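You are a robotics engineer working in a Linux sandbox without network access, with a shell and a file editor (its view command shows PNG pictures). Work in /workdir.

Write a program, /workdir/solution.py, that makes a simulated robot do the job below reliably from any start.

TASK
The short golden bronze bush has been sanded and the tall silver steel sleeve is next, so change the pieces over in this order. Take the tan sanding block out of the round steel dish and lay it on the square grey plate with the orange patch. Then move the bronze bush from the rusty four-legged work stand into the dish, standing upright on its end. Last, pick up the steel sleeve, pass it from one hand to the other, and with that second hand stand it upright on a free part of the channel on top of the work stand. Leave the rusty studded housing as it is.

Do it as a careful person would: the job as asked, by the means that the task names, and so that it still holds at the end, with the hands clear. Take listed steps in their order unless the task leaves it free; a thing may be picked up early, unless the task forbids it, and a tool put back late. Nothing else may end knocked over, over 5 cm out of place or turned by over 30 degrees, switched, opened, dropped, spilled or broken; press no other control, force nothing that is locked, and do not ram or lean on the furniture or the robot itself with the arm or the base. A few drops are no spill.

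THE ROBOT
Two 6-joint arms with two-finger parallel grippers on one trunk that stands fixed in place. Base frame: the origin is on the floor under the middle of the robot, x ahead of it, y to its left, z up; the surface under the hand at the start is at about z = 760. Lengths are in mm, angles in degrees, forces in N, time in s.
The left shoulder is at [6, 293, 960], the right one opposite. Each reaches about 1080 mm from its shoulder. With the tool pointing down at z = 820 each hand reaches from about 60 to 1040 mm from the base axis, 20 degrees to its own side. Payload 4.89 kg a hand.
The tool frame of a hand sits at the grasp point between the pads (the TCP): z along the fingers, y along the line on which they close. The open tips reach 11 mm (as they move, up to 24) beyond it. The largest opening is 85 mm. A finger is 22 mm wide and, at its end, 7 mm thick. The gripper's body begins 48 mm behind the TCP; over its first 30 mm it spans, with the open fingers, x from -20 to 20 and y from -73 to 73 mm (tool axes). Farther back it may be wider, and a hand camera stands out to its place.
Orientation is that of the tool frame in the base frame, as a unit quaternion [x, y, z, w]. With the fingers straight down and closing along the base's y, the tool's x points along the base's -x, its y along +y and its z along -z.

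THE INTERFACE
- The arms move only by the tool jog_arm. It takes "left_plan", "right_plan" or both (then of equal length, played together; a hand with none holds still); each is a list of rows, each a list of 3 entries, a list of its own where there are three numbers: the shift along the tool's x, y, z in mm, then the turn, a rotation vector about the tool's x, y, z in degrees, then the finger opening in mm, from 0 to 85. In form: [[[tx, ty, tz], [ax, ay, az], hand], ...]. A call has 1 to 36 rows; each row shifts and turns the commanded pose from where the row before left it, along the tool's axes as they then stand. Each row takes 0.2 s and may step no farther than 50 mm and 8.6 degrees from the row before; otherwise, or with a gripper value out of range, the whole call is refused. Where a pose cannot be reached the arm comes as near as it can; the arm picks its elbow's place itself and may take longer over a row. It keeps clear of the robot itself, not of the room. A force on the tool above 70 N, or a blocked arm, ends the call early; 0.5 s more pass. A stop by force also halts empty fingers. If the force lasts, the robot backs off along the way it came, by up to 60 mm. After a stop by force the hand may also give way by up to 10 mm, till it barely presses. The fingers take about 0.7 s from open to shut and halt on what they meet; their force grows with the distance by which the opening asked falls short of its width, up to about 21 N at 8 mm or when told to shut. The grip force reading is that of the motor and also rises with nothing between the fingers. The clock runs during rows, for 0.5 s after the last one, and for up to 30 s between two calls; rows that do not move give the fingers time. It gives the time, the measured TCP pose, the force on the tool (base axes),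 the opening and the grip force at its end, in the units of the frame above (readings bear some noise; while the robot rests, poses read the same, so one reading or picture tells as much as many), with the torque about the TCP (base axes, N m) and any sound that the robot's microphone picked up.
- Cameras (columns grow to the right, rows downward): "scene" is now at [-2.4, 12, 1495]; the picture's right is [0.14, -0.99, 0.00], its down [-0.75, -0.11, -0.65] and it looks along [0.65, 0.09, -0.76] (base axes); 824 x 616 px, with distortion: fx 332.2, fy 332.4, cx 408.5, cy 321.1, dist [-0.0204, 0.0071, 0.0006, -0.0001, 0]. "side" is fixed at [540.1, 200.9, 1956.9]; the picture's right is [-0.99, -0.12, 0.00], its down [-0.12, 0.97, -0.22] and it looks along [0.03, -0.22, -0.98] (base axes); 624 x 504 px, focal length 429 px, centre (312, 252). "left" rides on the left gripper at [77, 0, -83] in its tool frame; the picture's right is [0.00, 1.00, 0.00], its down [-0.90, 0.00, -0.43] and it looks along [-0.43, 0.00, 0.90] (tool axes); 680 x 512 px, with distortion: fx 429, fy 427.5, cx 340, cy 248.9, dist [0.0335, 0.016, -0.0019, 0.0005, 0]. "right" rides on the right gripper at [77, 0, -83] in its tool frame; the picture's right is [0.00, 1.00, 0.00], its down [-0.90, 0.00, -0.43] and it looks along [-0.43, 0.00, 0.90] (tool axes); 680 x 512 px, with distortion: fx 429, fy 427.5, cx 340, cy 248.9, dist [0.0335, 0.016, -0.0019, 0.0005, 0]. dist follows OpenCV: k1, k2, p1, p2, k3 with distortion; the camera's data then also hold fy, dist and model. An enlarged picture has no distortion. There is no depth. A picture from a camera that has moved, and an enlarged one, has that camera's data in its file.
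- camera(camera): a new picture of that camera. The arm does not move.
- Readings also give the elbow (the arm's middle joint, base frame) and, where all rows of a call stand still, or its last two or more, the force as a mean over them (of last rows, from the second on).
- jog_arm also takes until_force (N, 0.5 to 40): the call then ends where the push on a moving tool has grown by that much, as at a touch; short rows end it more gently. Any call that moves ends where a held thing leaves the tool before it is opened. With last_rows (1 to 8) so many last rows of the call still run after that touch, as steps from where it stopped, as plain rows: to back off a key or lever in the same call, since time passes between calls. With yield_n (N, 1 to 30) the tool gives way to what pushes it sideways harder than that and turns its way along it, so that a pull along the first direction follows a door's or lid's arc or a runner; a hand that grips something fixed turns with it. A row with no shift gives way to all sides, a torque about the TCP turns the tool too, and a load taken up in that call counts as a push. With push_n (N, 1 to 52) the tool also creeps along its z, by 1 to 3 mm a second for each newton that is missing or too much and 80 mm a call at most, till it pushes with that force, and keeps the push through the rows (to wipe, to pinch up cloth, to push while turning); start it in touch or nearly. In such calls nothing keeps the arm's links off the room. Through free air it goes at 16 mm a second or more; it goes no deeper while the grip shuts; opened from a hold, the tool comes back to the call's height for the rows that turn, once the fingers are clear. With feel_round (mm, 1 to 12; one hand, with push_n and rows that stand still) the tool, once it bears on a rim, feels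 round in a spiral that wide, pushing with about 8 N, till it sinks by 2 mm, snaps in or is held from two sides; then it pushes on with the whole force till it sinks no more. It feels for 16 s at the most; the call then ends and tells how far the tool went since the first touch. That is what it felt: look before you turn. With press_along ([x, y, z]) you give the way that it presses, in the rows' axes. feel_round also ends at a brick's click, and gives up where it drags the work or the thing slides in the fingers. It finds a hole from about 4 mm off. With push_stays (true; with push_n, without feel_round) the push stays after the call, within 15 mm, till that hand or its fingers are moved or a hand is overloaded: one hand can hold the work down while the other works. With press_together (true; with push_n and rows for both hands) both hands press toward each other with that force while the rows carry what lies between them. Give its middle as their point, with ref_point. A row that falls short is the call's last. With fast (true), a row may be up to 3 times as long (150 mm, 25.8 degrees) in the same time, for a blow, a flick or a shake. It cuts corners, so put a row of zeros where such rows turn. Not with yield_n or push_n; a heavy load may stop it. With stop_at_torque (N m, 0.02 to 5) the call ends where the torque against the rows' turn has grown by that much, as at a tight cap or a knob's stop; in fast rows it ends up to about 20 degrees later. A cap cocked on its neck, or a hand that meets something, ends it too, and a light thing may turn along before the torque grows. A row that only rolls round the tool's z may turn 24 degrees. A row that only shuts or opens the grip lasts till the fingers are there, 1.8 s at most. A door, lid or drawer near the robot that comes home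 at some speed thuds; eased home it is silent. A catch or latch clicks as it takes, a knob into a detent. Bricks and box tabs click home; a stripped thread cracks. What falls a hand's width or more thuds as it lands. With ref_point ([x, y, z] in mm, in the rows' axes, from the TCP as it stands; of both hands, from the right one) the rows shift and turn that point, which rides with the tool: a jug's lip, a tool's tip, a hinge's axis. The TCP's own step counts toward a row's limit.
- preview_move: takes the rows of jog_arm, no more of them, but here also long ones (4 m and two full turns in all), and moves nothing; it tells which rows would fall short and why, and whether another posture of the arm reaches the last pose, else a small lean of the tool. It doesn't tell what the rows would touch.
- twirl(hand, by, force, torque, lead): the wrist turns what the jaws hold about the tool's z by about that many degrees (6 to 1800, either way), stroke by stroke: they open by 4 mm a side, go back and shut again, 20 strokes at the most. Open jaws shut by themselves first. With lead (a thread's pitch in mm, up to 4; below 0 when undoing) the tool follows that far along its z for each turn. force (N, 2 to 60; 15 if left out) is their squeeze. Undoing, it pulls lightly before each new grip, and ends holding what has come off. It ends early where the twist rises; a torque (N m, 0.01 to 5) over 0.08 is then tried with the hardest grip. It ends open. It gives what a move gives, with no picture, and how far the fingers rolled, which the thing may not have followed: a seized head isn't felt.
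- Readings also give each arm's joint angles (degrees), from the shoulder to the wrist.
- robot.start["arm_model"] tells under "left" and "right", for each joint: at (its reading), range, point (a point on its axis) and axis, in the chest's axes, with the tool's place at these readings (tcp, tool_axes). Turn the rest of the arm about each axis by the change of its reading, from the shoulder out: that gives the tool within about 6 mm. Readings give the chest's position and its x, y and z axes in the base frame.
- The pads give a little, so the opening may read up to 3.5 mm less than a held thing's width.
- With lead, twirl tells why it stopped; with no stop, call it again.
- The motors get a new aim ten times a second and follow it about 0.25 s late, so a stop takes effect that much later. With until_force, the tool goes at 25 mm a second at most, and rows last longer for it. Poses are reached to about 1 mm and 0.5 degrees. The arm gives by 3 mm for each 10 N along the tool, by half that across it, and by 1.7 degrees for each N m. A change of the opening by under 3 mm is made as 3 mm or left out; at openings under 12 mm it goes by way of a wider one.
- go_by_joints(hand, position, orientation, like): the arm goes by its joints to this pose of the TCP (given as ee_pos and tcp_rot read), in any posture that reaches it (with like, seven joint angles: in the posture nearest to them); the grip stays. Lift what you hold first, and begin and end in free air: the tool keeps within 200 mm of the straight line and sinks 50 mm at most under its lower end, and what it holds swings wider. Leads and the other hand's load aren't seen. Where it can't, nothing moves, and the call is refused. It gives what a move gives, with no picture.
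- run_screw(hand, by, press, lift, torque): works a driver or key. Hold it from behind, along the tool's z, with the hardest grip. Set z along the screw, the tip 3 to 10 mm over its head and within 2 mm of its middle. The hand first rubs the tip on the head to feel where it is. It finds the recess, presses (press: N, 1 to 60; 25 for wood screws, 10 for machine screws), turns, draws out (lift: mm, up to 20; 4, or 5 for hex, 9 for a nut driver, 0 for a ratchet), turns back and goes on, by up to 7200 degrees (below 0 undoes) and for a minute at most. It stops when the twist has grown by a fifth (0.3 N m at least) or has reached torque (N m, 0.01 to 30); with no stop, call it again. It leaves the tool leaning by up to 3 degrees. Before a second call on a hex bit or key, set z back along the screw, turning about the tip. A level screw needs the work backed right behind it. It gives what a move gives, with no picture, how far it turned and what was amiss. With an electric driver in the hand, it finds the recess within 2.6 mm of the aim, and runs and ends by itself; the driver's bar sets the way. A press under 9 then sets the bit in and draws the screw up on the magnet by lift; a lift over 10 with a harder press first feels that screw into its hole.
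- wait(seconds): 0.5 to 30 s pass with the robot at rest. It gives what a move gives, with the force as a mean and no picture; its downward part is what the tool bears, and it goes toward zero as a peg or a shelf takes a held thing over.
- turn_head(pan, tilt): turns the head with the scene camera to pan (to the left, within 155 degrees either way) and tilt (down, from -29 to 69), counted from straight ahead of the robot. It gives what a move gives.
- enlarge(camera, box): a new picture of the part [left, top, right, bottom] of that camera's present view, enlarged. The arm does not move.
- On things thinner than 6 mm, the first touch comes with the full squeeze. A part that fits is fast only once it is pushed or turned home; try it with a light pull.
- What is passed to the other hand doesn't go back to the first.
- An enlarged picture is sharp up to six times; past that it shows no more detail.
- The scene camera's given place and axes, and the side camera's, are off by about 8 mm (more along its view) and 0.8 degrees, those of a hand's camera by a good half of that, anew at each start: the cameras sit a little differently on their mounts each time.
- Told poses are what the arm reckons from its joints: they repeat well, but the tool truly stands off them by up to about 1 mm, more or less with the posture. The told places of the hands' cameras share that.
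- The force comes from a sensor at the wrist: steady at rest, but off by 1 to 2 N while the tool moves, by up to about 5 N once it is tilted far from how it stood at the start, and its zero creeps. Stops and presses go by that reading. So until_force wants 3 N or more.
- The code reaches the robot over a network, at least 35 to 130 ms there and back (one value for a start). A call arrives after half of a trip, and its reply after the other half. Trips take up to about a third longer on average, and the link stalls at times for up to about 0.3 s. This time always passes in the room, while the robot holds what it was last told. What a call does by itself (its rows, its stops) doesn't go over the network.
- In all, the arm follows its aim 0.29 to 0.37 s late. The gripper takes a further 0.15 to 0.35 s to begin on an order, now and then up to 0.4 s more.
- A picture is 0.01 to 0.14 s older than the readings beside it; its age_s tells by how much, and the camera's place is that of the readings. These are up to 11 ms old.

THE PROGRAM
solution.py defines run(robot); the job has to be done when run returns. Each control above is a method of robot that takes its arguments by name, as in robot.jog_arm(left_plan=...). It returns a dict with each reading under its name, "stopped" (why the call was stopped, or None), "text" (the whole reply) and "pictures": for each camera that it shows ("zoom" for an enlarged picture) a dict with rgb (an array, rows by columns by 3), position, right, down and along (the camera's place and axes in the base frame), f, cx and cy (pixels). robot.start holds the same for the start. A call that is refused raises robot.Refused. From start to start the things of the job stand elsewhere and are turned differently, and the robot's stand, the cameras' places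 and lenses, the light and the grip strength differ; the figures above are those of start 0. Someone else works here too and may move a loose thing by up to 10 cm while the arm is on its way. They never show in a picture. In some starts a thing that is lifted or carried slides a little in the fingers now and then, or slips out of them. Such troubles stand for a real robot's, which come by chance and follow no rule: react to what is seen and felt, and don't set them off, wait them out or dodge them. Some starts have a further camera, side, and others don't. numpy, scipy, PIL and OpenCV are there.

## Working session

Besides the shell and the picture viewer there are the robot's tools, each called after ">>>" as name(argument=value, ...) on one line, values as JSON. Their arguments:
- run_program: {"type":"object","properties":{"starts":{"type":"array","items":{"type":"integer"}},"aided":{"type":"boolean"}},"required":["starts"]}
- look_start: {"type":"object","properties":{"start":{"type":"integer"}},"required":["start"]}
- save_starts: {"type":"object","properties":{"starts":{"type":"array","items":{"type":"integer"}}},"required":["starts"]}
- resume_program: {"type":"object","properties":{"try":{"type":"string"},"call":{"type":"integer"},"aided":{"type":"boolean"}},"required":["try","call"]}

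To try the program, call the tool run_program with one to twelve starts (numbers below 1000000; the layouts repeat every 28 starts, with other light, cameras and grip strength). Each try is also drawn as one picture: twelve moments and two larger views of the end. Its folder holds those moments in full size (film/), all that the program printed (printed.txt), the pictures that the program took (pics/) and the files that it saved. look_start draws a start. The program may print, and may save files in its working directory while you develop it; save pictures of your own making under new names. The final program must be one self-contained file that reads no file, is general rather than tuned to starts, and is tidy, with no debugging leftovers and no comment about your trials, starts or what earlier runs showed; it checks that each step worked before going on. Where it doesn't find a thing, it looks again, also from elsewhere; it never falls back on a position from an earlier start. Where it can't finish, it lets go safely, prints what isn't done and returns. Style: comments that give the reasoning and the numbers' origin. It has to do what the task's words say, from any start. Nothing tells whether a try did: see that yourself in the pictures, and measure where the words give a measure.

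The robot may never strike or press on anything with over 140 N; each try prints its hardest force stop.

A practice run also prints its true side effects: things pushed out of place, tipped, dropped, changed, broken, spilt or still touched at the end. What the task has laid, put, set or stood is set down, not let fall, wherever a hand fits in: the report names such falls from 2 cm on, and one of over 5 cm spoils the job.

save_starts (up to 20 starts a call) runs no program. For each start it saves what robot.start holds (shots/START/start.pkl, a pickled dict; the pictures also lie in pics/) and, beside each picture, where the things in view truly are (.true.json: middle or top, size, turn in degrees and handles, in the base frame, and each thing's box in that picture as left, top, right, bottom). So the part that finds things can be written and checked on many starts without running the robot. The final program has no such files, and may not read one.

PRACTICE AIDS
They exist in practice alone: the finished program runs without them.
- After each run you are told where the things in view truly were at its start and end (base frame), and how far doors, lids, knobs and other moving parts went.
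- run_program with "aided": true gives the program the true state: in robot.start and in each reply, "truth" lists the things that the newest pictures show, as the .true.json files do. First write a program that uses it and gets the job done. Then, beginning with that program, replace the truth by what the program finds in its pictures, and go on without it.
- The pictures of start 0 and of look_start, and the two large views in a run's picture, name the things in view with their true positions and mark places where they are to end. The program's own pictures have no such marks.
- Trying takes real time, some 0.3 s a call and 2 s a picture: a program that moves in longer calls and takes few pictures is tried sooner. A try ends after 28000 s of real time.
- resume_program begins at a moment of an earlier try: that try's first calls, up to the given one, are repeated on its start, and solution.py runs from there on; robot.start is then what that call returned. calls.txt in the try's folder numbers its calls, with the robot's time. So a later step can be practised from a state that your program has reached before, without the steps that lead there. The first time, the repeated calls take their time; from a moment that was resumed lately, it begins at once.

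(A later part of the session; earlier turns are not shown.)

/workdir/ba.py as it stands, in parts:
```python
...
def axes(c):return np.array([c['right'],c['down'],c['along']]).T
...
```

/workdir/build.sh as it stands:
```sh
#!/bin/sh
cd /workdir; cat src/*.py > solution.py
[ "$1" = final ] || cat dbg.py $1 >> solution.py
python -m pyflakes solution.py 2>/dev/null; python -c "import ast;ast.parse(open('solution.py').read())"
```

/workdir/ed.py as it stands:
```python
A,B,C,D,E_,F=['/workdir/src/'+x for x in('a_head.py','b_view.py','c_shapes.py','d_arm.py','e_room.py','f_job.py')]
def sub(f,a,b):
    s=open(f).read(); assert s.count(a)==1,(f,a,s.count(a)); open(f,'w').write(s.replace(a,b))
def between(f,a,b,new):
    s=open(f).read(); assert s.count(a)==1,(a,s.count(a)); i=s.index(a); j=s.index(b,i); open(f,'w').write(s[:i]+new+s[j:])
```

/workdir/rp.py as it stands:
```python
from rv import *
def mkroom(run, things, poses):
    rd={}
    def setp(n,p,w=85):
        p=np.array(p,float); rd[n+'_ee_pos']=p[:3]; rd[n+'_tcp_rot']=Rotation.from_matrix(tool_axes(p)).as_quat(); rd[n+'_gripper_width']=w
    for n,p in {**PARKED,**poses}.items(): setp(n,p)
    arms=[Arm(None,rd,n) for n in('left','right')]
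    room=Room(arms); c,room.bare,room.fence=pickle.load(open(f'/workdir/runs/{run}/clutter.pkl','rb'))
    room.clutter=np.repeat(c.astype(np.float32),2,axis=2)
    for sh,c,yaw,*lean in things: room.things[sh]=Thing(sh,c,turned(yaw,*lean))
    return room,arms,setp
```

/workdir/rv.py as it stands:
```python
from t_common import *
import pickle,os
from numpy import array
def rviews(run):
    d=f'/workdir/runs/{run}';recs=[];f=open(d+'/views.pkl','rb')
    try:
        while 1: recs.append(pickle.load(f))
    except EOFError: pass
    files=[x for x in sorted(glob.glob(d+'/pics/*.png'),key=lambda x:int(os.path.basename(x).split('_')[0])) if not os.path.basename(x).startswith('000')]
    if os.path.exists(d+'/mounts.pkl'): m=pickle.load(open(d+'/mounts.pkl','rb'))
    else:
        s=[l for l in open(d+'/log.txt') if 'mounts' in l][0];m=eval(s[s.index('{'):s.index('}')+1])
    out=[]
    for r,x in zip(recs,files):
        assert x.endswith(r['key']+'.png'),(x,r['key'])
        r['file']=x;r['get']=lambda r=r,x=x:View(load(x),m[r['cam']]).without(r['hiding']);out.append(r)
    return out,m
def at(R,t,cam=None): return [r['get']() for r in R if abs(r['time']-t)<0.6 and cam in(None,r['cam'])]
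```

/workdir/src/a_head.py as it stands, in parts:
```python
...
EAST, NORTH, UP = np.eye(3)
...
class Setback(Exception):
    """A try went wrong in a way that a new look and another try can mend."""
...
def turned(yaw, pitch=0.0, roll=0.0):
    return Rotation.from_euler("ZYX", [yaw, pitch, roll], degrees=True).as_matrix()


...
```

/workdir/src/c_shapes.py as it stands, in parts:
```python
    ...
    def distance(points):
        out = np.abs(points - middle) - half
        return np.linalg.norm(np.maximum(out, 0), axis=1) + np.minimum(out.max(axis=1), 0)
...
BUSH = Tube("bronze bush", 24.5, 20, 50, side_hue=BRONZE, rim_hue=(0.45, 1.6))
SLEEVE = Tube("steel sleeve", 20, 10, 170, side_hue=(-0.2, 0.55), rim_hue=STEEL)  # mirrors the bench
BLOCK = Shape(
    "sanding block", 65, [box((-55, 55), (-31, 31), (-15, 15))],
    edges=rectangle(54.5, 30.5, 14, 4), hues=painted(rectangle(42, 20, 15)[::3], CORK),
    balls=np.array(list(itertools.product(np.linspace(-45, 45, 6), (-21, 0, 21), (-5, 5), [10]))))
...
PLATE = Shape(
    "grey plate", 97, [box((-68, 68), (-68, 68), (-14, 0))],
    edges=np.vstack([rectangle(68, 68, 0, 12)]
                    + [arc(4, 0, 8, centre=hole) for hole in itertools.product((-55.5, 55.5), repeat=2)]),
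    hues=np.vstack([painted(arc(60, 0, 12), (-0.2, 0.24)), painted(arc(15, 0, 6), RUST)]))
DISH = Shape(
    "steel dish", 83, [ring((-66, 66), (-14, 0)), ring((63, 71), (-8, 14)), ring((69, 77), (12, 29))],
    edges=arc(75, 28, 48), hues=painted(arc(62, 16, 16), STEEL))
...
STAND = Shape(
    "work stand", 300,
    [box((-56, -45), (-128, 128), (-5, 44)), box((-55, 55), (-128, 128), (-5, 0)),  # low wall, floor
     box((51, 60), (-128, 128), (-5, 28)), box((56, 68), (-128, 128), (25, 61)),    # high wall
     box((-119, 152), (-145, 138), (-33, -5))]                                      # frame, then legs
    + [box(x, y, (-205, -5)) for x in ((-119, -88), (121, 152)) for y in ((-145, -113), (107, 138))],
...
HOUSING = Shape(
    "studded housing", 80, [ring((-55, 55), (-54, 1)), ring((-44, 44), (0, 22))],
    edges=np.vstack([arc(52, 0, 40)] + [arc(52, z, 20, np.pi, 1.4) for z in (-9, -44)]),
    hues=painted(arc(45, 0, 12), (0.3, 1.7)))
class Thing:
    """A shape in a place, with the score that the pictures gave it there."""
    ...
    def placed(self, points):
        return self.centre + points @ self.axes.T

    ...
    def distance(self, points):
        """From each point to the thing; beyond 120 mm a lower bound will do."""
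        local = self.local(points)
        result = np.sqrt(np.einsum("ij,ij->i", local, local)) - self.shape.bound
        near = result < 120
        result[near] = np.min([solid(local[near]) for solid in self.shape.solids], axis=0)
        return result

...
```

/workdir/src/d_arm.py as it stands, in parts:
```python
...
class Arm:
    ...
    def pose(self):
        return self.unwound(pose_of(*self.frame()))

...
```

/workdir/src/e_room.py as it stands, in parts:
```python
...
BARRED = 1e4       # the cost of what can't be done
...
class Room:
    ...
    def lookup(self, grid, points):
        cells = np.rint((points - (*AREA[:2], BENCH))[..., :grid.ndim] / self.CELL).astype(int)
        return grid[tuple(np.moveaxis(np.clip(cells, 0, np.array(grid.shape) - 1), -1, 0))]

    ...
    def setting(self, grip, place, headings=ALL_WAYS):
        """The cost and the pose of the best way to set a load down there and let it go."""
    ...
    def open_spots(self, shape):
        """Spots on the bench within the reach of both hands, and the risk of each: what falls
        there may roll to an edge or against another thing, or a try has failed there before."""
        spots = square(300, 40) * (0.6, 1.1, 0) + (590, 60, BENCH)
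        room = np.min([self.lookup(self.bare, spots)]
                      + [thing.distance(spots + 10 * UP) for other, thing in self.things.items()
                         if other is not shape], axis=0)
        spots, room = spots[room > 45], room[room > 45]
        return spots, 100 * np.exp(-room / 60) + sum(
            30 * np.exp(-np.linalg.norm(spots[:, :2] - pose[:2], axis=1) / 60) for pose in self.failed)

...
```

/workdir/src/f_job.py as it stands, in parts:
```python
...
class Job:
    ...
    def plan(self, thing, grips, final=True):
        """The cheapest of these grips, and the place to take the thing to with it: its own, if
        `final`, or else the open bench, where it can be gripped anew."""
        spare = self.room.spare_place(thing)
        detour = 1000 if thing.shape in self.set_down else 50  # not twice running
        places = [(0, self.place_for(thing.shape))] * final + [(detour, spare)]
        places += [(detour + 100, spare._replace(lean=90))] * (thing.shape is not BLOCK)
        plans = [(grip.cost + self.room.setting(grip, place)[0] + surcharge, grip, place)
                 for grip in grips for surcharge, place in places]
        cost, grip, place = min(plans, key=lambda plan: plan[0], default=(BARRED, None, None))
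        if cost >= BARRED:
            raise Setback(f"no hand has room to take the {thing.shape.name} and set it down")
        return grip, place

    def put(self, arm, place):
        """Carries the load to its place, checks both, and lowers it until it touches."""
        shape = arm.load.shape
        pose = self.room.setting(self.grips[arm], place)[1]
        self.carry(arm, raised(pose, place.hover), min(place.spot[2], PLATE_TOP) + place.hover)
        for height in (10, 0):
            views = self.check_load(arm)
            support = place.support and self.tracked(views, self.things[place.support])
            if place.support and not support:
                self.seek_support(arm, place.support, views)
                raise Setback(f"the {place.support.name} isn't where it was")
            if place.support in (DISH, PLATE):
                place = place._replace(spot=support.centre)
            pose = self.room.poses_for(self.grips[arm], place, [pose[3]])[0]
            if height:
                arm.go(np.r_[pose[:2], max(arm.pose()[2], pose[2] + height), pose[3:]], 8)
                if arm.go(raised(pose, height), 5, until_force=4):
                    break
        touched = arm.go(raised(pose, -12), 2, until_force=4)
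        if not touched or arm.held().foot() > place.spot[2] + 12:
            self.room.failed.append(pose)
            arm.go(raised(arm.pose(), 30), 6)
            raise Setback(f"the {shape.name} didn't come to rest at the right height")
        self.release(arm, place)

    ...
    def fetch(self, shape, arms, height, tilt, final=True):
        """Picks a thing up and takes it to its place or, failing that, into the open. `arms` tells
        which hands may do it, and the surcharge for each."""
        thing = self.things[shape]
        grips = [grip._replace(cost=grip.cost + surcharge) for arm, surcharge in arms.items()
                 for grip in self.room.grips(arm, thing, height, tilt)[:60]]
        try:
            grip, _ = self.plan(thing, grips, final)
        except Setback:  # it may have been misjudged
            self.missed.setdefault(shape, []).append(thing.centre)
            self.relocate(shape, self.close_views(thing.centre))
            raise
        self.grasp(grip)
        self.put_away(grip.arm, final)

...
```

```bash
cd /workdir && cat ev.sh; grep -E "GRASP|INJECT|SETBACK|plan |guesses" runs/027_start38/log.txt | sed 's/  */ /g; s/\[ /[/g' | cut -c1-220 | sed -n 8,90p
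```

```text
#!/bin/sh
# ev.sh RUN : events only
for d in /workdir/runs/$1*; do echo "== $(basename $d)"; grep -E "${2:-NO |SETBACK|GRASP|Stuck}" $d/log.txt | sed 's/  */ /g; s/\[ /[/g' | cut -c1-${3:-130}; done
[72.6] GRASP right sanding block 59 [580.7 0.7 809. 89.6 -5. ] 85.0 62 0
[91.4] plan 59 grey plate [510.4 -329. 774. ] lean0 
[96.2] INJECT ('block', None, 0.49878167268591145) block[543.8 -172.7 822.4] lean0 yaw90 s0.00
[100.2] SETBACK let go for practice
[113.7] guesses 2v None block[554.4 -172.3 775. ] lean0 yaw90 s0.70 | block[779.6 272.8 775. ] lean0 yaw115 s0.45 | block[729.3 237.6 775. ] lean0 yaw116 s0.39 (10.7s)
[131.8] guesses 3v [554.4 -172.3 775. ] block[554.6 -174.3 775. ] lean0 yaw89 s0.61 | block[554.7 -174.3 775. ] lean0 yaw89 s0.61 | block[578.3 -198. 775. ] lean0 yaw-0 s0.28 (1.1s)
[135.7] plan 51 grey plate [510.4 -329. 774. ] lean0 (2.8s)
[135.7] GRASP right sanding block 51 [554.6 -172.8 791.9 89.2 -5. ] 85.0 62 0
[149.8] SETBACK the sanding block isn't where it was
[160.5] guesses 2v None block[511. -138.7 775. ] lean0 yaw90 s0.72 | block[780.1 273.2 775. ] lean0 yaw116 s0.42 | block[729.9 237.8 775. ] lean0 yaw117 s0.36 (9.3s)
[179.1] guesses 3v [511. -138.7 775. ] block[511.5 -140.2 775. ] lean0 yaw90 s0.65 | block[511.5 -140.3 775. ] lean0 yaw90 s0.65 | block[535.2 -116.2 775. ] lean0 yaw0 s0.28 (1.0s)
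[183.2] plan 53 grey plate [510.4 -329. 774. ] lean0 (2.5s)
[183.2] GRASP right sanding block 53 [511.5 -140.2 792. 270. 0. ] 85.0 62 0
[200.8] plan 53 grey plate [510.4 -329. 774. ] lean0 
[218.3] plan 38 steel dish [580.1 -1.4 774. ] lean0 (3.6s)
[218.3] GRASP left bronze bush 38 [931. 105.9 1007.9 0. 30. ] 75.0 49.0 0
[240.3] plan 38 steel dish [580.1 -1.4 774. ] lean0 
[246.8] INJECT ('bush', None, 0.8157893229110064) bush[661.2 23.7 848.7] lean1 yaw-15 s0.00
[250.7] SETBACK let go for practice
[264.0] guesses 2v None bush[1003.4 157.9 989.5] lean90 yaw101 s0.53 | bush[951.7 139.8 784.5] lean90 yaw100 s0.43 | bush[860.6 124.1 784.5] lean90 yaw100 s0.42 (10.3s)
[283.4] guesses 3v [1003.4 157.9 989.5] bush[1014.7 91.2 996.9] lean20 yaw-10 s0.18 | bush[1016.7 82.4 996.9] lean20 yaw25 s0.16 | bush[993.8 160.4 989.5] lean90 yaw14 s0.15 (5.9s)
[296.6] guesses 3v [661.2 23.7 785.2] bush[697. 37.6 784.5] lean90 yaw20 s0.51 | bush[697. 37.7 784.5] lean90 yaw21 s0.51 | bush[696.9 37.7 784.5] lean90 yaw-159 s0.51 (2.1s)
[302.8] plan 30 None [758. 16. 760.] lean90 (4.8s)
[302.8] GRASP left bronze bush 30 [697. 37.6 795.5 20.5 0. ] 85.0 49.0 0
[323.4] plan 30 None [758. 16. 760.] lean90 
[328.1] SETBACK what was held has slipped out of the fingers
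[333.0] SETBACK what was held has slipped out of the fingers
[342.7] guesses 2v None bush[1003.5 157.9 989.5] lean90 yaw101 s0.52 | bush[749. 9.6 784.5] lean90 yaw19 s0.41 | bush[1021.1 153.3 784.5] lean90 yaw103 s0.38 (10.5s)
[362.9] guesses 3v [1003.5 157.9 989.5] bush[990.9 74.1 999.8] lean50 yaw-9 s0.20 | bush[1066.1 166.5 784.5] lean90 yaw47 s0.17 | bush[990.7 73.5 999.8] lean50 yaw170 s0.14 (6.4s)
[386.1] guesses 3v [758.1 16.1 784.5] bush[750. 10.6 784.5] lean90 yaw-160 s0.57 | bush[750. 10.7 784.5] lean90 yaw20 s0.57 | bush[750. 10.7 784.5] lean90 yaw20 s0.57 (2.2s)
[392.3] plan 23 None [758. 16. 760.] lean90 (6.6s)
[392.3] GRASP left bronze bush 23 [748.4 14.9 797.1 -69.8 35. ] 85.0 50.0 0
[414.1] plan 23 None [758. 16. 760.] lean90 
[431.6] plan 15 None [758. 16. 760.] lean90 (6.3s)
[431.6] GRASP left bronze bush 15 [754.4 18.7 797.1 320.2 35. ] 85.0 50.0 0
[453.3] plan 15 None [758. 16. 760.] lean90 
[469.8] plan 15 None [758. 16. 760.] lean90 (6.2s)
[469.8] GRASP left bronze bush 15 [754.4 18.7 797.1 320.3 35. ] 85.0 50.0 0
[492.0] plan 15 None [758. 16. 760.] lean90 
[508.6] plan 15 None [758. 16. 760.] lean90 (6.4s)
[508.6] GRASP left bronze bush 15 [754.3 18.8 797.1 319.6 35. ] 85.0 50.0 0
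[530.8] plan 15 None [758. 16. 760.] lean90 
[547.3] plan 15 None [758. 16. 760.] lean90 (6.7s)
[547.3] GRASP left bronze bush 15 [754.6 18.7 797.1 319.7 35. ] 85.0 50.0 0
[569.8] plan 15 None [758. 16. 760.] lean90 
[586.2] guesses 2v None bush[1003.7 157.8 989.5] lean90 yaw101 s0.53 | bush[771.5 4.4 784.5] lean90 yaw50 s0.48 | bush[1021.6 153. 784.5] lean90 yaw103 s0.40 (11.2s)
[613.2] guesses 3v [771.5 4.4 784.5] bush[800.3 114.3 989.5] lean90 yaw70 s0.52 | bush[772.5 5.9 784.5] lean90 yaw51 s0.51 | bush[796.1 114.3 989.5] lean90 yaw38 s0.42 (1.6s)
[619.2] plan 15 None [758. 16. 760.] lean90 (6.4s)
[619.2] GRASP left bronze bush 15 [768.9 8.8 797.1 321.4 35. ] 85.0 50.0 0
[640.9] plan 15 None [758. 16. 760.] lean90 
[657.6] plan 15 None [758. 16. 760.] lean90 (6.9s)
[657.6] GRASP left bronze bush 15 [754.5 18.9 797.1 320.2 35. ] 85.0 50.0 0
[680.5] plan 15 None [758. 16. 760.] lean90 
[696.7] plan 15 None [758. 16. 760.] lean90 (7.0s)
[696.7] GRASP left bronze bush 15 [754.6 19. 797.1 320. 35. ] 85.0 50.0 0
[719.6] plan 15 None [758. 16. 760.] lean90 
[736.1] guesses 2v None bush[746.7 24.6 784.5] lean90 yaw50 s0.52 | bush[859.6 123.8 784.5] lean90 yaw100 s0.42 | bush[1021.7 153. 784.5] lean90 yaw103 s0.37 (11.3s)
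[762.1] guesses 3v [746.7 24.6 784.5] bush[746.9 24.8 784.5] lean90 yaw51 s0.58 | bush[741.5 22.9 790.7] lean7 yaw153 s0.24 | bush[736.4 20.1 784.5] lean90 yaw80 s0.24 (1.8s)
[767.9] plan 15 None [758. 16. 760.] lean90 (7.0s)
[767.9] GRASP left bronze bush 15 [743.4 27.7 797.1 320.7 35. ] 85.0 50.0 0
[790.1] plan 15 None [758. 16. 760.] lean90 
[806.8] guesses 2v None bush[774.4 1.1 784.5] lean90 yaw51 s0.49 | bush[1021.6 153.2 784.5] lean90 yaw103 s0.36 | bush[936.7 348.3 785. ] lean0 yaw0 s0.22 (11.8s)
[834.6] guesses 3v [774.4 1.1 784.5] bush[774.6 1.1 784.5] lean90 yaw49 s0.53 | bush[800.6 108.9 989.5] lean90 yaw72 s0.48 | bush[801. 112.3 989.5] lean90 yaw44 s0.40 (1.7s)
[840.0] plan 14 None [758. 16. 760.] lean90 (6.6s)
[840.0] GRASP left bronze bush 14 [771.1 4.1 797.1 318.7 35. ] 85.0 50.0 0
[862.0] plan 14 None [758. 16. 760.] lean90 
[878.7] plan 15 None [758. 16. 760.] lean90 (6.8s)
[878.7] GRASP left bronze bush 15 [755.1 19. 797.1 320. 35. ] 85.0 50.0 0
[902.0] plan 15 None [758. 16. 760.] lean90 
[918.6] guesses 2v None bush[744.9 25.9 784.5] lean90 yaw50 s0.56 | bush[1003.8 157.8 989.5] lean90 yaw101 s0.52 | bush[1021.7 153.1 784.5] lean90 yaw103 s0.36 (11.8s)
[945.1] guesses 3v [744.9 25.9 784.5] bush[745.8 27.2 784.5] lean90 yaw51 s0.53 | bush[738.6 25. 784.5] lean90 yaw145 s0.24 | bush[742.4 28.3 785. ] lean0 yaw0 s0.21 (2.2s)
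[951.5] plan 15 None [758. 16. 760.] lean90 (6.8s)
[951.5] GRASP left bronze bush 15 [742.2 30.1 797.1 320.8 35. ] 85.0 50.0 0
[973.7] plan 15 None [758. 16. 760.] lean90 
[990.5] plan 15 None [758. 16. 760.] lean90 (6.7s)
[990.5] GRASP left bronze bush 15 [754.4 18.7 797.1 319.5 35. ] 85.0 50.0 0
[1014.0] plan 15 None [758. 16. 760.] lean90 
[1030.7] guesses 2v None bush[1003.4 157.7 989.5] lean90 yaw101 s0.52 | bush[747.7 25.3 784.5] lean90 yaw50 s0.51 | bush[1021.9 152.7 784.5] lean90 yaw104 s0.38 (11.5s)
[1056.9] guesses 3v [747.7 25.3 784.5] bush[747.5 25.5 784.5] lean90 yaw50 s0.58 | bush[742.5 24.6 785. ] lean0 yaw0 s0.22 | bush[739.7 19.9 784.5] lean90 yaw75 s0.20 (1.7s)
[1062.8] plan 15 None [758. 16. 760.] lean90 (6.9s)
[1062.8] GRASP left bronze bush 15 [744. 28.4 797.1 320.1 35. ] 85.0 50.0 0
[1085.1] plan 15 None [758. 16. 760.] lean90 
[1101.6] guesses 2v None bush[772.6 2.6 784.5] lean90 yaw51 s0.49 | bush[1021.2 153. 784.5] lean90 yaw103 s0.39 | bush[937.1 343.3 785. ] lean0 yaw0 s0.21 (12.2s)
```

View /workdir/runs/027_start38/film.png

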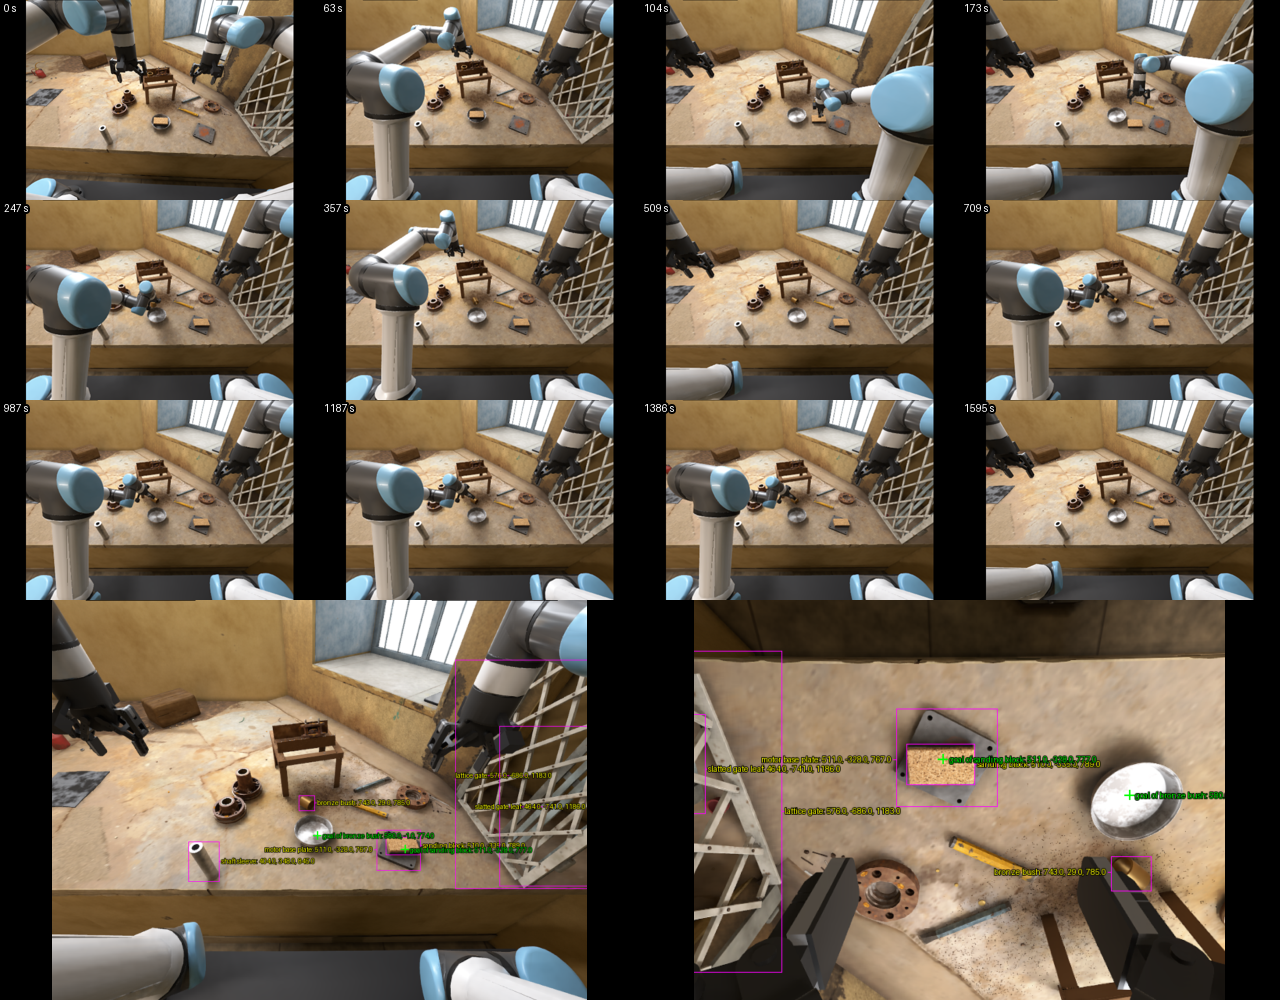

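```bash
cd /workdir && python - <<'EOF'
from ed import *
between(F,"""        plans = [(grip.cost + self.room.setting(grip, place)[0] + surcharge, grip, place)""","""    def put(self""",
"""        least, best = BARRED, None
        for surcharge, place in places:
            for grip in sorted(grips, key=lambda grip: grip.cost):
                if grip.cost + surcharge >= least:
                    break
                cost = grip.cost + surcharge + self.room.setting(grip, place)[0]
                if cost < least:
                    least, best = cost, (grip, place)
        if not best:
            raise Setback(f"no hand has room to take the {thing.shape.name} and set it down")
        return best

""")
sub(F,"self.room.grips(arm, thing, height, tilt)[:60]]","self.room.grips(arm, thing, height, tilt)]")
sub(E_,"""        room = np.min([self.lookup(self.bare, spots)]
                      + [thing.distance(spots + 10 * UP) for other, thing in self.things.items()
                         if other is not shape], axis=0)
""","""        room = np.min([self.lookup(self.bare, spots)]  # at the foot, and at the height of the stand's frame
                      + [thing.distance(spots + height * UP) for height in (10, 185)
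                         for other, thing in self.things.items() if other is not shape], axis=0)
""")
EOF
cat > e11.py <<'EOF'
from rp import *
import time
run='027_start38'
base=[(STAND,(951,40,965),15),(DISH,(580,-1,774),0),(PLATE,(510,-329,774),62),(SLEEVE,(404,348,845),0),(BLOCK,(510,-335,789),90)]
def go(th,sd,arms_,h,tilt,final=True,drop=()):
    room,arms,setp=mkroom(run,[b for b in base if b[0] is not th[0] and b[0] not in drop]+[th],{})
    st=room.things[STAND]; room.things[HOUSING]=Thing(HOUSING,st.placed(np.array([16,-45,72.])),st.axes@turned(0,24))
    j=Job.__new__(Job); j.room=room; j.things=room.things; j.set_down={th[0]} if sd else set()
    t=time.process_time(); thing=room.things[th[0]]
    grips=[g for k in arms_ for g in room.grips(arms[k],thing,h,tilt)]; t1=time.process_time()
    g,p=j.plan(thing,grips,final); c,pose=room.setting(g,p)
    print(th[0].name,th[1:],sd,len(grips),'->',g.arm.name,f'{g.cost:.0f}+{c:.0f}',g.pose,g.width,p.support and p.support.name,p.spot,p.lean,pose[3:],f'{t1-t:.1f}+{time.process_time()-t1:.1f}s')
for sd in (0,1):
  for c,yaw in (((697,37.6,784.5),20),((750,10,784.5),20),((758,16,784.5),50),((758,16,784.5),230)):
    go((BUSH,c,yaw,90),sd,(0,1),11,35)
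go((BUSH,(933,107,990),0),0,(0,1),11,35)
go((BLOCK,(580,0,793),90),0,(0,1),0,-15)
go((SLEEVE,(600,200,845),0),0,(0,),8,70)
go((SLEEVE,(600,200,780),30,90),0,(0,),8,70)
go((SLEEVE,(600,200,780),30,90),0,(0,1),54,45,False)
go((SLEEVE,(600,200,780),120,90),1,(0,1),54,45,False)
EOF
python e11.py; awk 'length>110' src/*.py
```

```text
bronze bush ((697, 37.6, 784.5), 20, 90) 0 342 -> left 28+7 [698.8  38.3 795.3  20.  -10. ] 49.0 None [614. 192. 760.] 90 [ 20. -10.] 0.6+3.1s
bronze bush ((750, 10, 784.5), 20, 90) 0 429 -> left 23+8 [748.4  14.3 797.1 290.   35. ] 50.0 None [686. 148. 760.] 90 [-60.  35.] 0.6+8.8s
bronze bush ((758, 16, 784.5), 50, 90) 0 535 -> left 15+8 [754.5  18.9 797.1 320.   35. ] 50.0 None [686. 148. 760.] 90 [-50.  35.] 0.7+7.8s
bronze bush ((758, 16, 784.5), 230, 90) 0 535 -> right 31+23 [ 752.6    9.5  791.6 -130.   -50. ] 49.0 steel dish [580.  -1. 774.] 0 [-80.  40.] 0.7+2.9s
bronze bush ((697, 37.6, 784.5), 20, 90) 1 342 -> left 186+24 [690.4  35.2 792.9 200.  -40. ] 49.0 steel dish [580.  -1. 774.] 0 [-130.   50.] 0.6+2.0s
bronze bush ((750, 10, 784.5), 20, 90) 1 429 -> left 183+17 [742.7   7.3 792.3 200.  -45. ] 49.0 steel dish [580.  -1. 774.] 0 [-130.   45.] 0.6+4.6s
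bronze bush ((758, 16, 784.5), 50, 90) 1 535 -> right 181+23 [752.6   9.5 791.6 230.  -50. ] 49.0 steel dish [580.  -1. 774.] 0 [-80.  40.] 0.7+4.4s
bronze bush ((758, 16, 784.5), 230, 90) 1 535 -> right 31+23 [ 752.6    9.5  791.6 -130.   -50. ] 49.0 steel dish [580.  -1. 774.] 0 [-80.  40.] 0.7+2.9s
bronze bush ((933, 107, 990), 0) 0 180 -> left 44+8 [ 929.   107.  1007.9    0.    30. ] 49.0 steel dish [580.  -1. 774.] 0 [-20.  30.] 0.9+0.2s
sanding block ((580, 0, 793), 90) 0 1274 -> right 57+13 [580.    1.5 809.9  90.   -5. ] 62 grey plate [ 510. -329.  774.] 0 [90. -5.] 1.4+2.8s
steel sleeve ((600, 200, 845), 0) 0 1059 -> left 20+10 [602.2 193.8 857.6 110.   55. ] 40 work stand [933.3 106.2 965. ] 0 [-30.  55.] 2.2+0.4s
steel sleeve ((600, 200, 780), 30, 90) 0 528 -> left 22+10 [603.3 201.9 790.3  30.  -20. ] 40 work stand [933.3 106.2 965. ] 0 [-20.  70.] 0.5+0.2s
steel sleeve ((600, 200, 780), 30, 90) 0 663 -> left 27+8 [606.1 203.5 788.4  30.  -40. ] 40 None [542. 236. 760.] 0 [110.  50.] 0.7+0.1s
steel sleeve ((600, 200, 780), 120, 90) 1 1087 -> left 32+8 [596.8 205.5 789.  120.  -35. ] 40 None [542. 236. 760.] 0 [110.  55.] 1.0+0.2s
```

```bash
cd /workdir && for s in 45 26; do echo == $s; grep -B3 -A1 "SETBACK the steel sleeve slid" runs/027_start$s/log.txt | sed 's/  */ /g; s/\[ /[/g' | cut -c1-230; done; echo == 54;  grep -E "GRASP|INJECT|SETBACK|plan |guesses|NO " runs/027_start54/log.txt | sed 's/  */ /g; s/\[ /[/g' | cut -c1-200 | tail -32
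```

```text
== 45
[336.7] route right 8 rows to [688.3 139.1 975.6 105. 34.8] gap [35. 39. 39. 39. 39. 39. 39. 39.] via [[561, 136, 972], [579, 136, 976], [597, 137, 976], [615, 137, 976], [633, 138, 976], [652, 138, 976], [670, 139, 976], [688, 13
[343.0] jog right 8 [668.2 138.5 977.1 101.4 34.8] w39.2 F[0.6 0.2 -0.8] stopped in row 8 (right hand): the force on the tool changed 
[343.0] check_load sleeve[666.6 147.6 881.6] lean0 yaw101 s0.00 in tool [46.9 -0.1 83.7] s-0.01 
[343.0] SETBACK the steel sleeve slid in the fingers or touched something
[351.5] jog right 10 [672.8 115.5 1069.3 101.5 34.8] w0.0 F[0.3 -0.1 -0.7] 
--
[449.7] route right 19 rows to [501.6 229.6 874.6 140. 65. ] gap [34. 41. 41. 43. 33. 35. 33. 30. 30. 29.] via [[559, 156, 823], [550, 168, 851], [541, 180, 866], [531, 192, 871], [521, 205, 878], [511, 217, 878], [502, 230, 875]]
[453.9] jog right 19 [539.5 181.7 866.8 160.1 6.7] w39.6 F[0.3 0.3 0.2] stopped in row 9 (right hand): the force on the tool changed 
[453.9] check_load sleeve[538.3 182.2 855.9] lean58 yaw160 s0.00 in tool [-0. 0. 11.] s0.15 
[453.9] SETBACK the steel sleeve slid in the fingers or touched something
[463.5] jog right 10 [544.2 179.3 966.2 160.1 6.5] w0.0 F[-0.1 -0.1 -0.1] 
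--
[611.8] jog left 2 [688.2 145.1 929.1 -59.6 60.6] w84.8 F[0.6 2.2 -0.3] 
[613.5] jog left 5 [676.3 164.3 936. -59.5 60.2] w84.8 F[1. 2. -0.1] 
[615.6] jog left 6 [639. 227.9 979.7 -59.5 60.1] w84.8 F[1.1 2. -0.3] 
[615.6] SETBACK the steel sleeve slid in the fingers or touched something
[619.1] route left 13 rows to [450. 420. 1230. 0. 0.] gap [100. 100. 100. 100. 100. 100. 100. 100. 100. 100. 100. 100. 100.] 
== 26
[420.3] jog right 2 [607.7 206. 970.4 92.3 45.1] w85.0 F[-0.5 3.6 -0.4] 
[422.3] jog right 6 [608.3 188.1 988.4 92.4 45.2] w85.0 F[-0.3 4.2 0.1] 
[424.3] jog right 6 [610.8 127.9 1047.8 92.3 45.2] w85.0 F[0. 4.4 -0.1] 
[424.3] SETBACK the steel sleeve slid in the fingers or touched something
[427.9] route right 17 rows to [400. -300. 1230. 0. 0.] gap [87. 91. 100. 100. 98. 94. 99. 100. 100.] 
--
[456.7] jog right 2 [612.5 198.9 932.8 70.8 45. ] w85.0 F[0.3 4.4 0.1] 
[458.7] jog right 6 [606.5 182.1 950.3 70.7 44.9] w85.0 F[0.4 4.9 -0.5] 
[460.7] jog right 6 [586.4 125.1 1010.3 70.8 45. ] w85.0 F[0.2 4.9 -0.8] 
[460.7] SETBACK the steel sleeve slid in the fingers or touched something
[464.3] route right 15 rows to [400. -300. 1230. 0. 0.] gap [96. 83. 100. 100. 100. 98. 92. 90. 90. 91. 95. 100. 100. 100. 100.] 
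== 54
[443.2] plan 30 None [590. -72. 760.] lean90 (6.4s)
[443.2] GRASP left bronze bush 30 [580.3 17.2 798.5 308.6 0. ] 85.0 50.0 0
[463.9] tracked 1v NO bush[580.8 16.2 784.5] lean90 yaw-141 s0.27 d[0.5 -0.6 0. ] vis1.0 far0.26@1 
[463.9] SETBACK the bronze bush isn't where it was
[475.1] plan 33 None [734. 104. 760.] lean90 (6.8s)
[475.1] GRASP right bronze bush 33 [581.6 15.1 798.2 129.5 15. ] 85.0 50.0 0
[498.8] plan 33 None [734. 104. 760.] lean90 
[521.0] plan 44 steel dish [530.4 99.7 774. ] lean0 (6.2s)
[521.0] GRASP right bronze bush 44 [728.6 110. 792.3 130.1 -45. ] 75.0 49.0 0
[546.6] plan 44 steel dish [530.4 99.7 774. ] lean0 
[571.5] GRASP right steel sleeve 7 [462.6 404.7 904.7 70. 45. ] 85 40 0
[592.3] SETBACK what was held has slipped out of the fingers
[606.6] guesses 2v None sleeve[521.8 337.1 780. ] lean90 yaw139 s0.59 | sleeve[958.5 180.6 780. ] lean90 yaw106 s0.46 | sleeve[556.6 351.7 780. ] lean90 yaw113 s0.41 (21.6s)
[636.0] guesses 3v [521.8 337.1 780. ] sleeve[526.6 327.2 780.4] lean88 yaw141 s0.50 | sleeve[536.6 336.9 794.1] lean78 yaw141 s0.49 | sleeve[533.6 335.7 780. ] lean90 yaw147 s0.47 (9.2s)
[649.2] plan 70 None [470. 324. 760.] lean0 (2.4s)
[649.2] GRASP right steel sleeve 70 [484.5 361.4 792.4 140.9 20. ] 85 40 151
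[668.4] tracked 1v NO sleeve[535.5 328.8 780.4] lean88 yaw136 s0.47 d[5.4 6.8 0. ] vis1.0 far0.61@19 
[668.4] SETBACK the steel sleeve isn't where it was
[681.9] guesses 2v None sleeve[521.3 337.6 780. ] lean90 yaw139 s0.49 | sleeve[958.5 180.5 780. ] lean90 yaw106 s0.45 | sleeve[1079.3 434. 780. ] lean90 yaw107 s0.41 (22.6s)
[713.0] guesses 3v [521.3 337.6 780. ] sleeve[536.1 335.1 810. ] lean71 yaw-41 s0.42 | sleeve[526.7 327.4 779.3] lean88 yaw141 s0.41 | sleeve[527.3 326.7 780. ] lean90 yaw140 s0.39 (9.6s)
[726.5] plan 134 None [614. 280. 760.] lean0 (3.7s)
[726.5] GRASP left steel sleeve 134 [532. 338.7 819.5 -41.1 30. ] 85 40 0
[733.6] tracked 1v NO sleeve[535.1 336. 810. ] lean71 yaw138 s0.35 d[-1. 0.9 0. ] vis1.0 far0.60@59 
[733.6] SETBACK the steel sleeve isn't where it was
[743.0] guesses 2v None sleeve[521.7 337.4 780. ] lean90 yaw139 s0.49 | sleeve[958.7 180.6 780. ] lean90 yaw106 s0.46 | sleeve[556.5 351.7 780. ] lean90 yaw113 s0.41 (22.7s)
[775.0] guesses 3v [521.7 337.4 780. ] sleeve[527. 326.8 780.1] lean88 yaw141 s0.40 | sleeve[527.5 326.4 780. ] lean90 yaw140 s0.40 | sleeve[527.5 326.4 780. ] lean90 yaw140 s0.39 (10.0s)
[788.9] plan 83 None [638. 280. 760.] lean0 (3.2s)
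[788.9] GRASP right steel sleeve 83 [485.6 360.5 791.6 320.8 -25. ] 85 40 151
[813.6] plan 83 None [638. 280. 760.] lean0 
[839.3] GRASP right steel sleeve 6 [636.1 274.1 904.7 70. 45. ] 85 40 0
[868.8] GRASP left steel sleeve 65 [708.8 66.5 891.9 -70. 60. ] 85 40 0
[895.3] plan 65 work stand [883.7 208.9 965. ] lean0 
```

```bash
cd /workdir && rm -rf src_v5 && cp -r src src_v5 && ./build.sh final && awk 'length>110' solution.py; grep -n "open(\|pickle\|truth\|print(" solution.py; md5sum solution.py
```

```text
1491:                print(f"Trying again: {setback}.")
1510:                    print(f"The {arm.name} hand isn't clear yet: {why}.")
1517:        print("Done: the block is on the plate, the bush in the dish and the sleeve on the channel.")
1519:        print(f"Can't finish: {why}.")
1522:                print(f"Not done: {step}.")
ea15ab8dcf9634633d8da36e16f3f01f  solution.py
```

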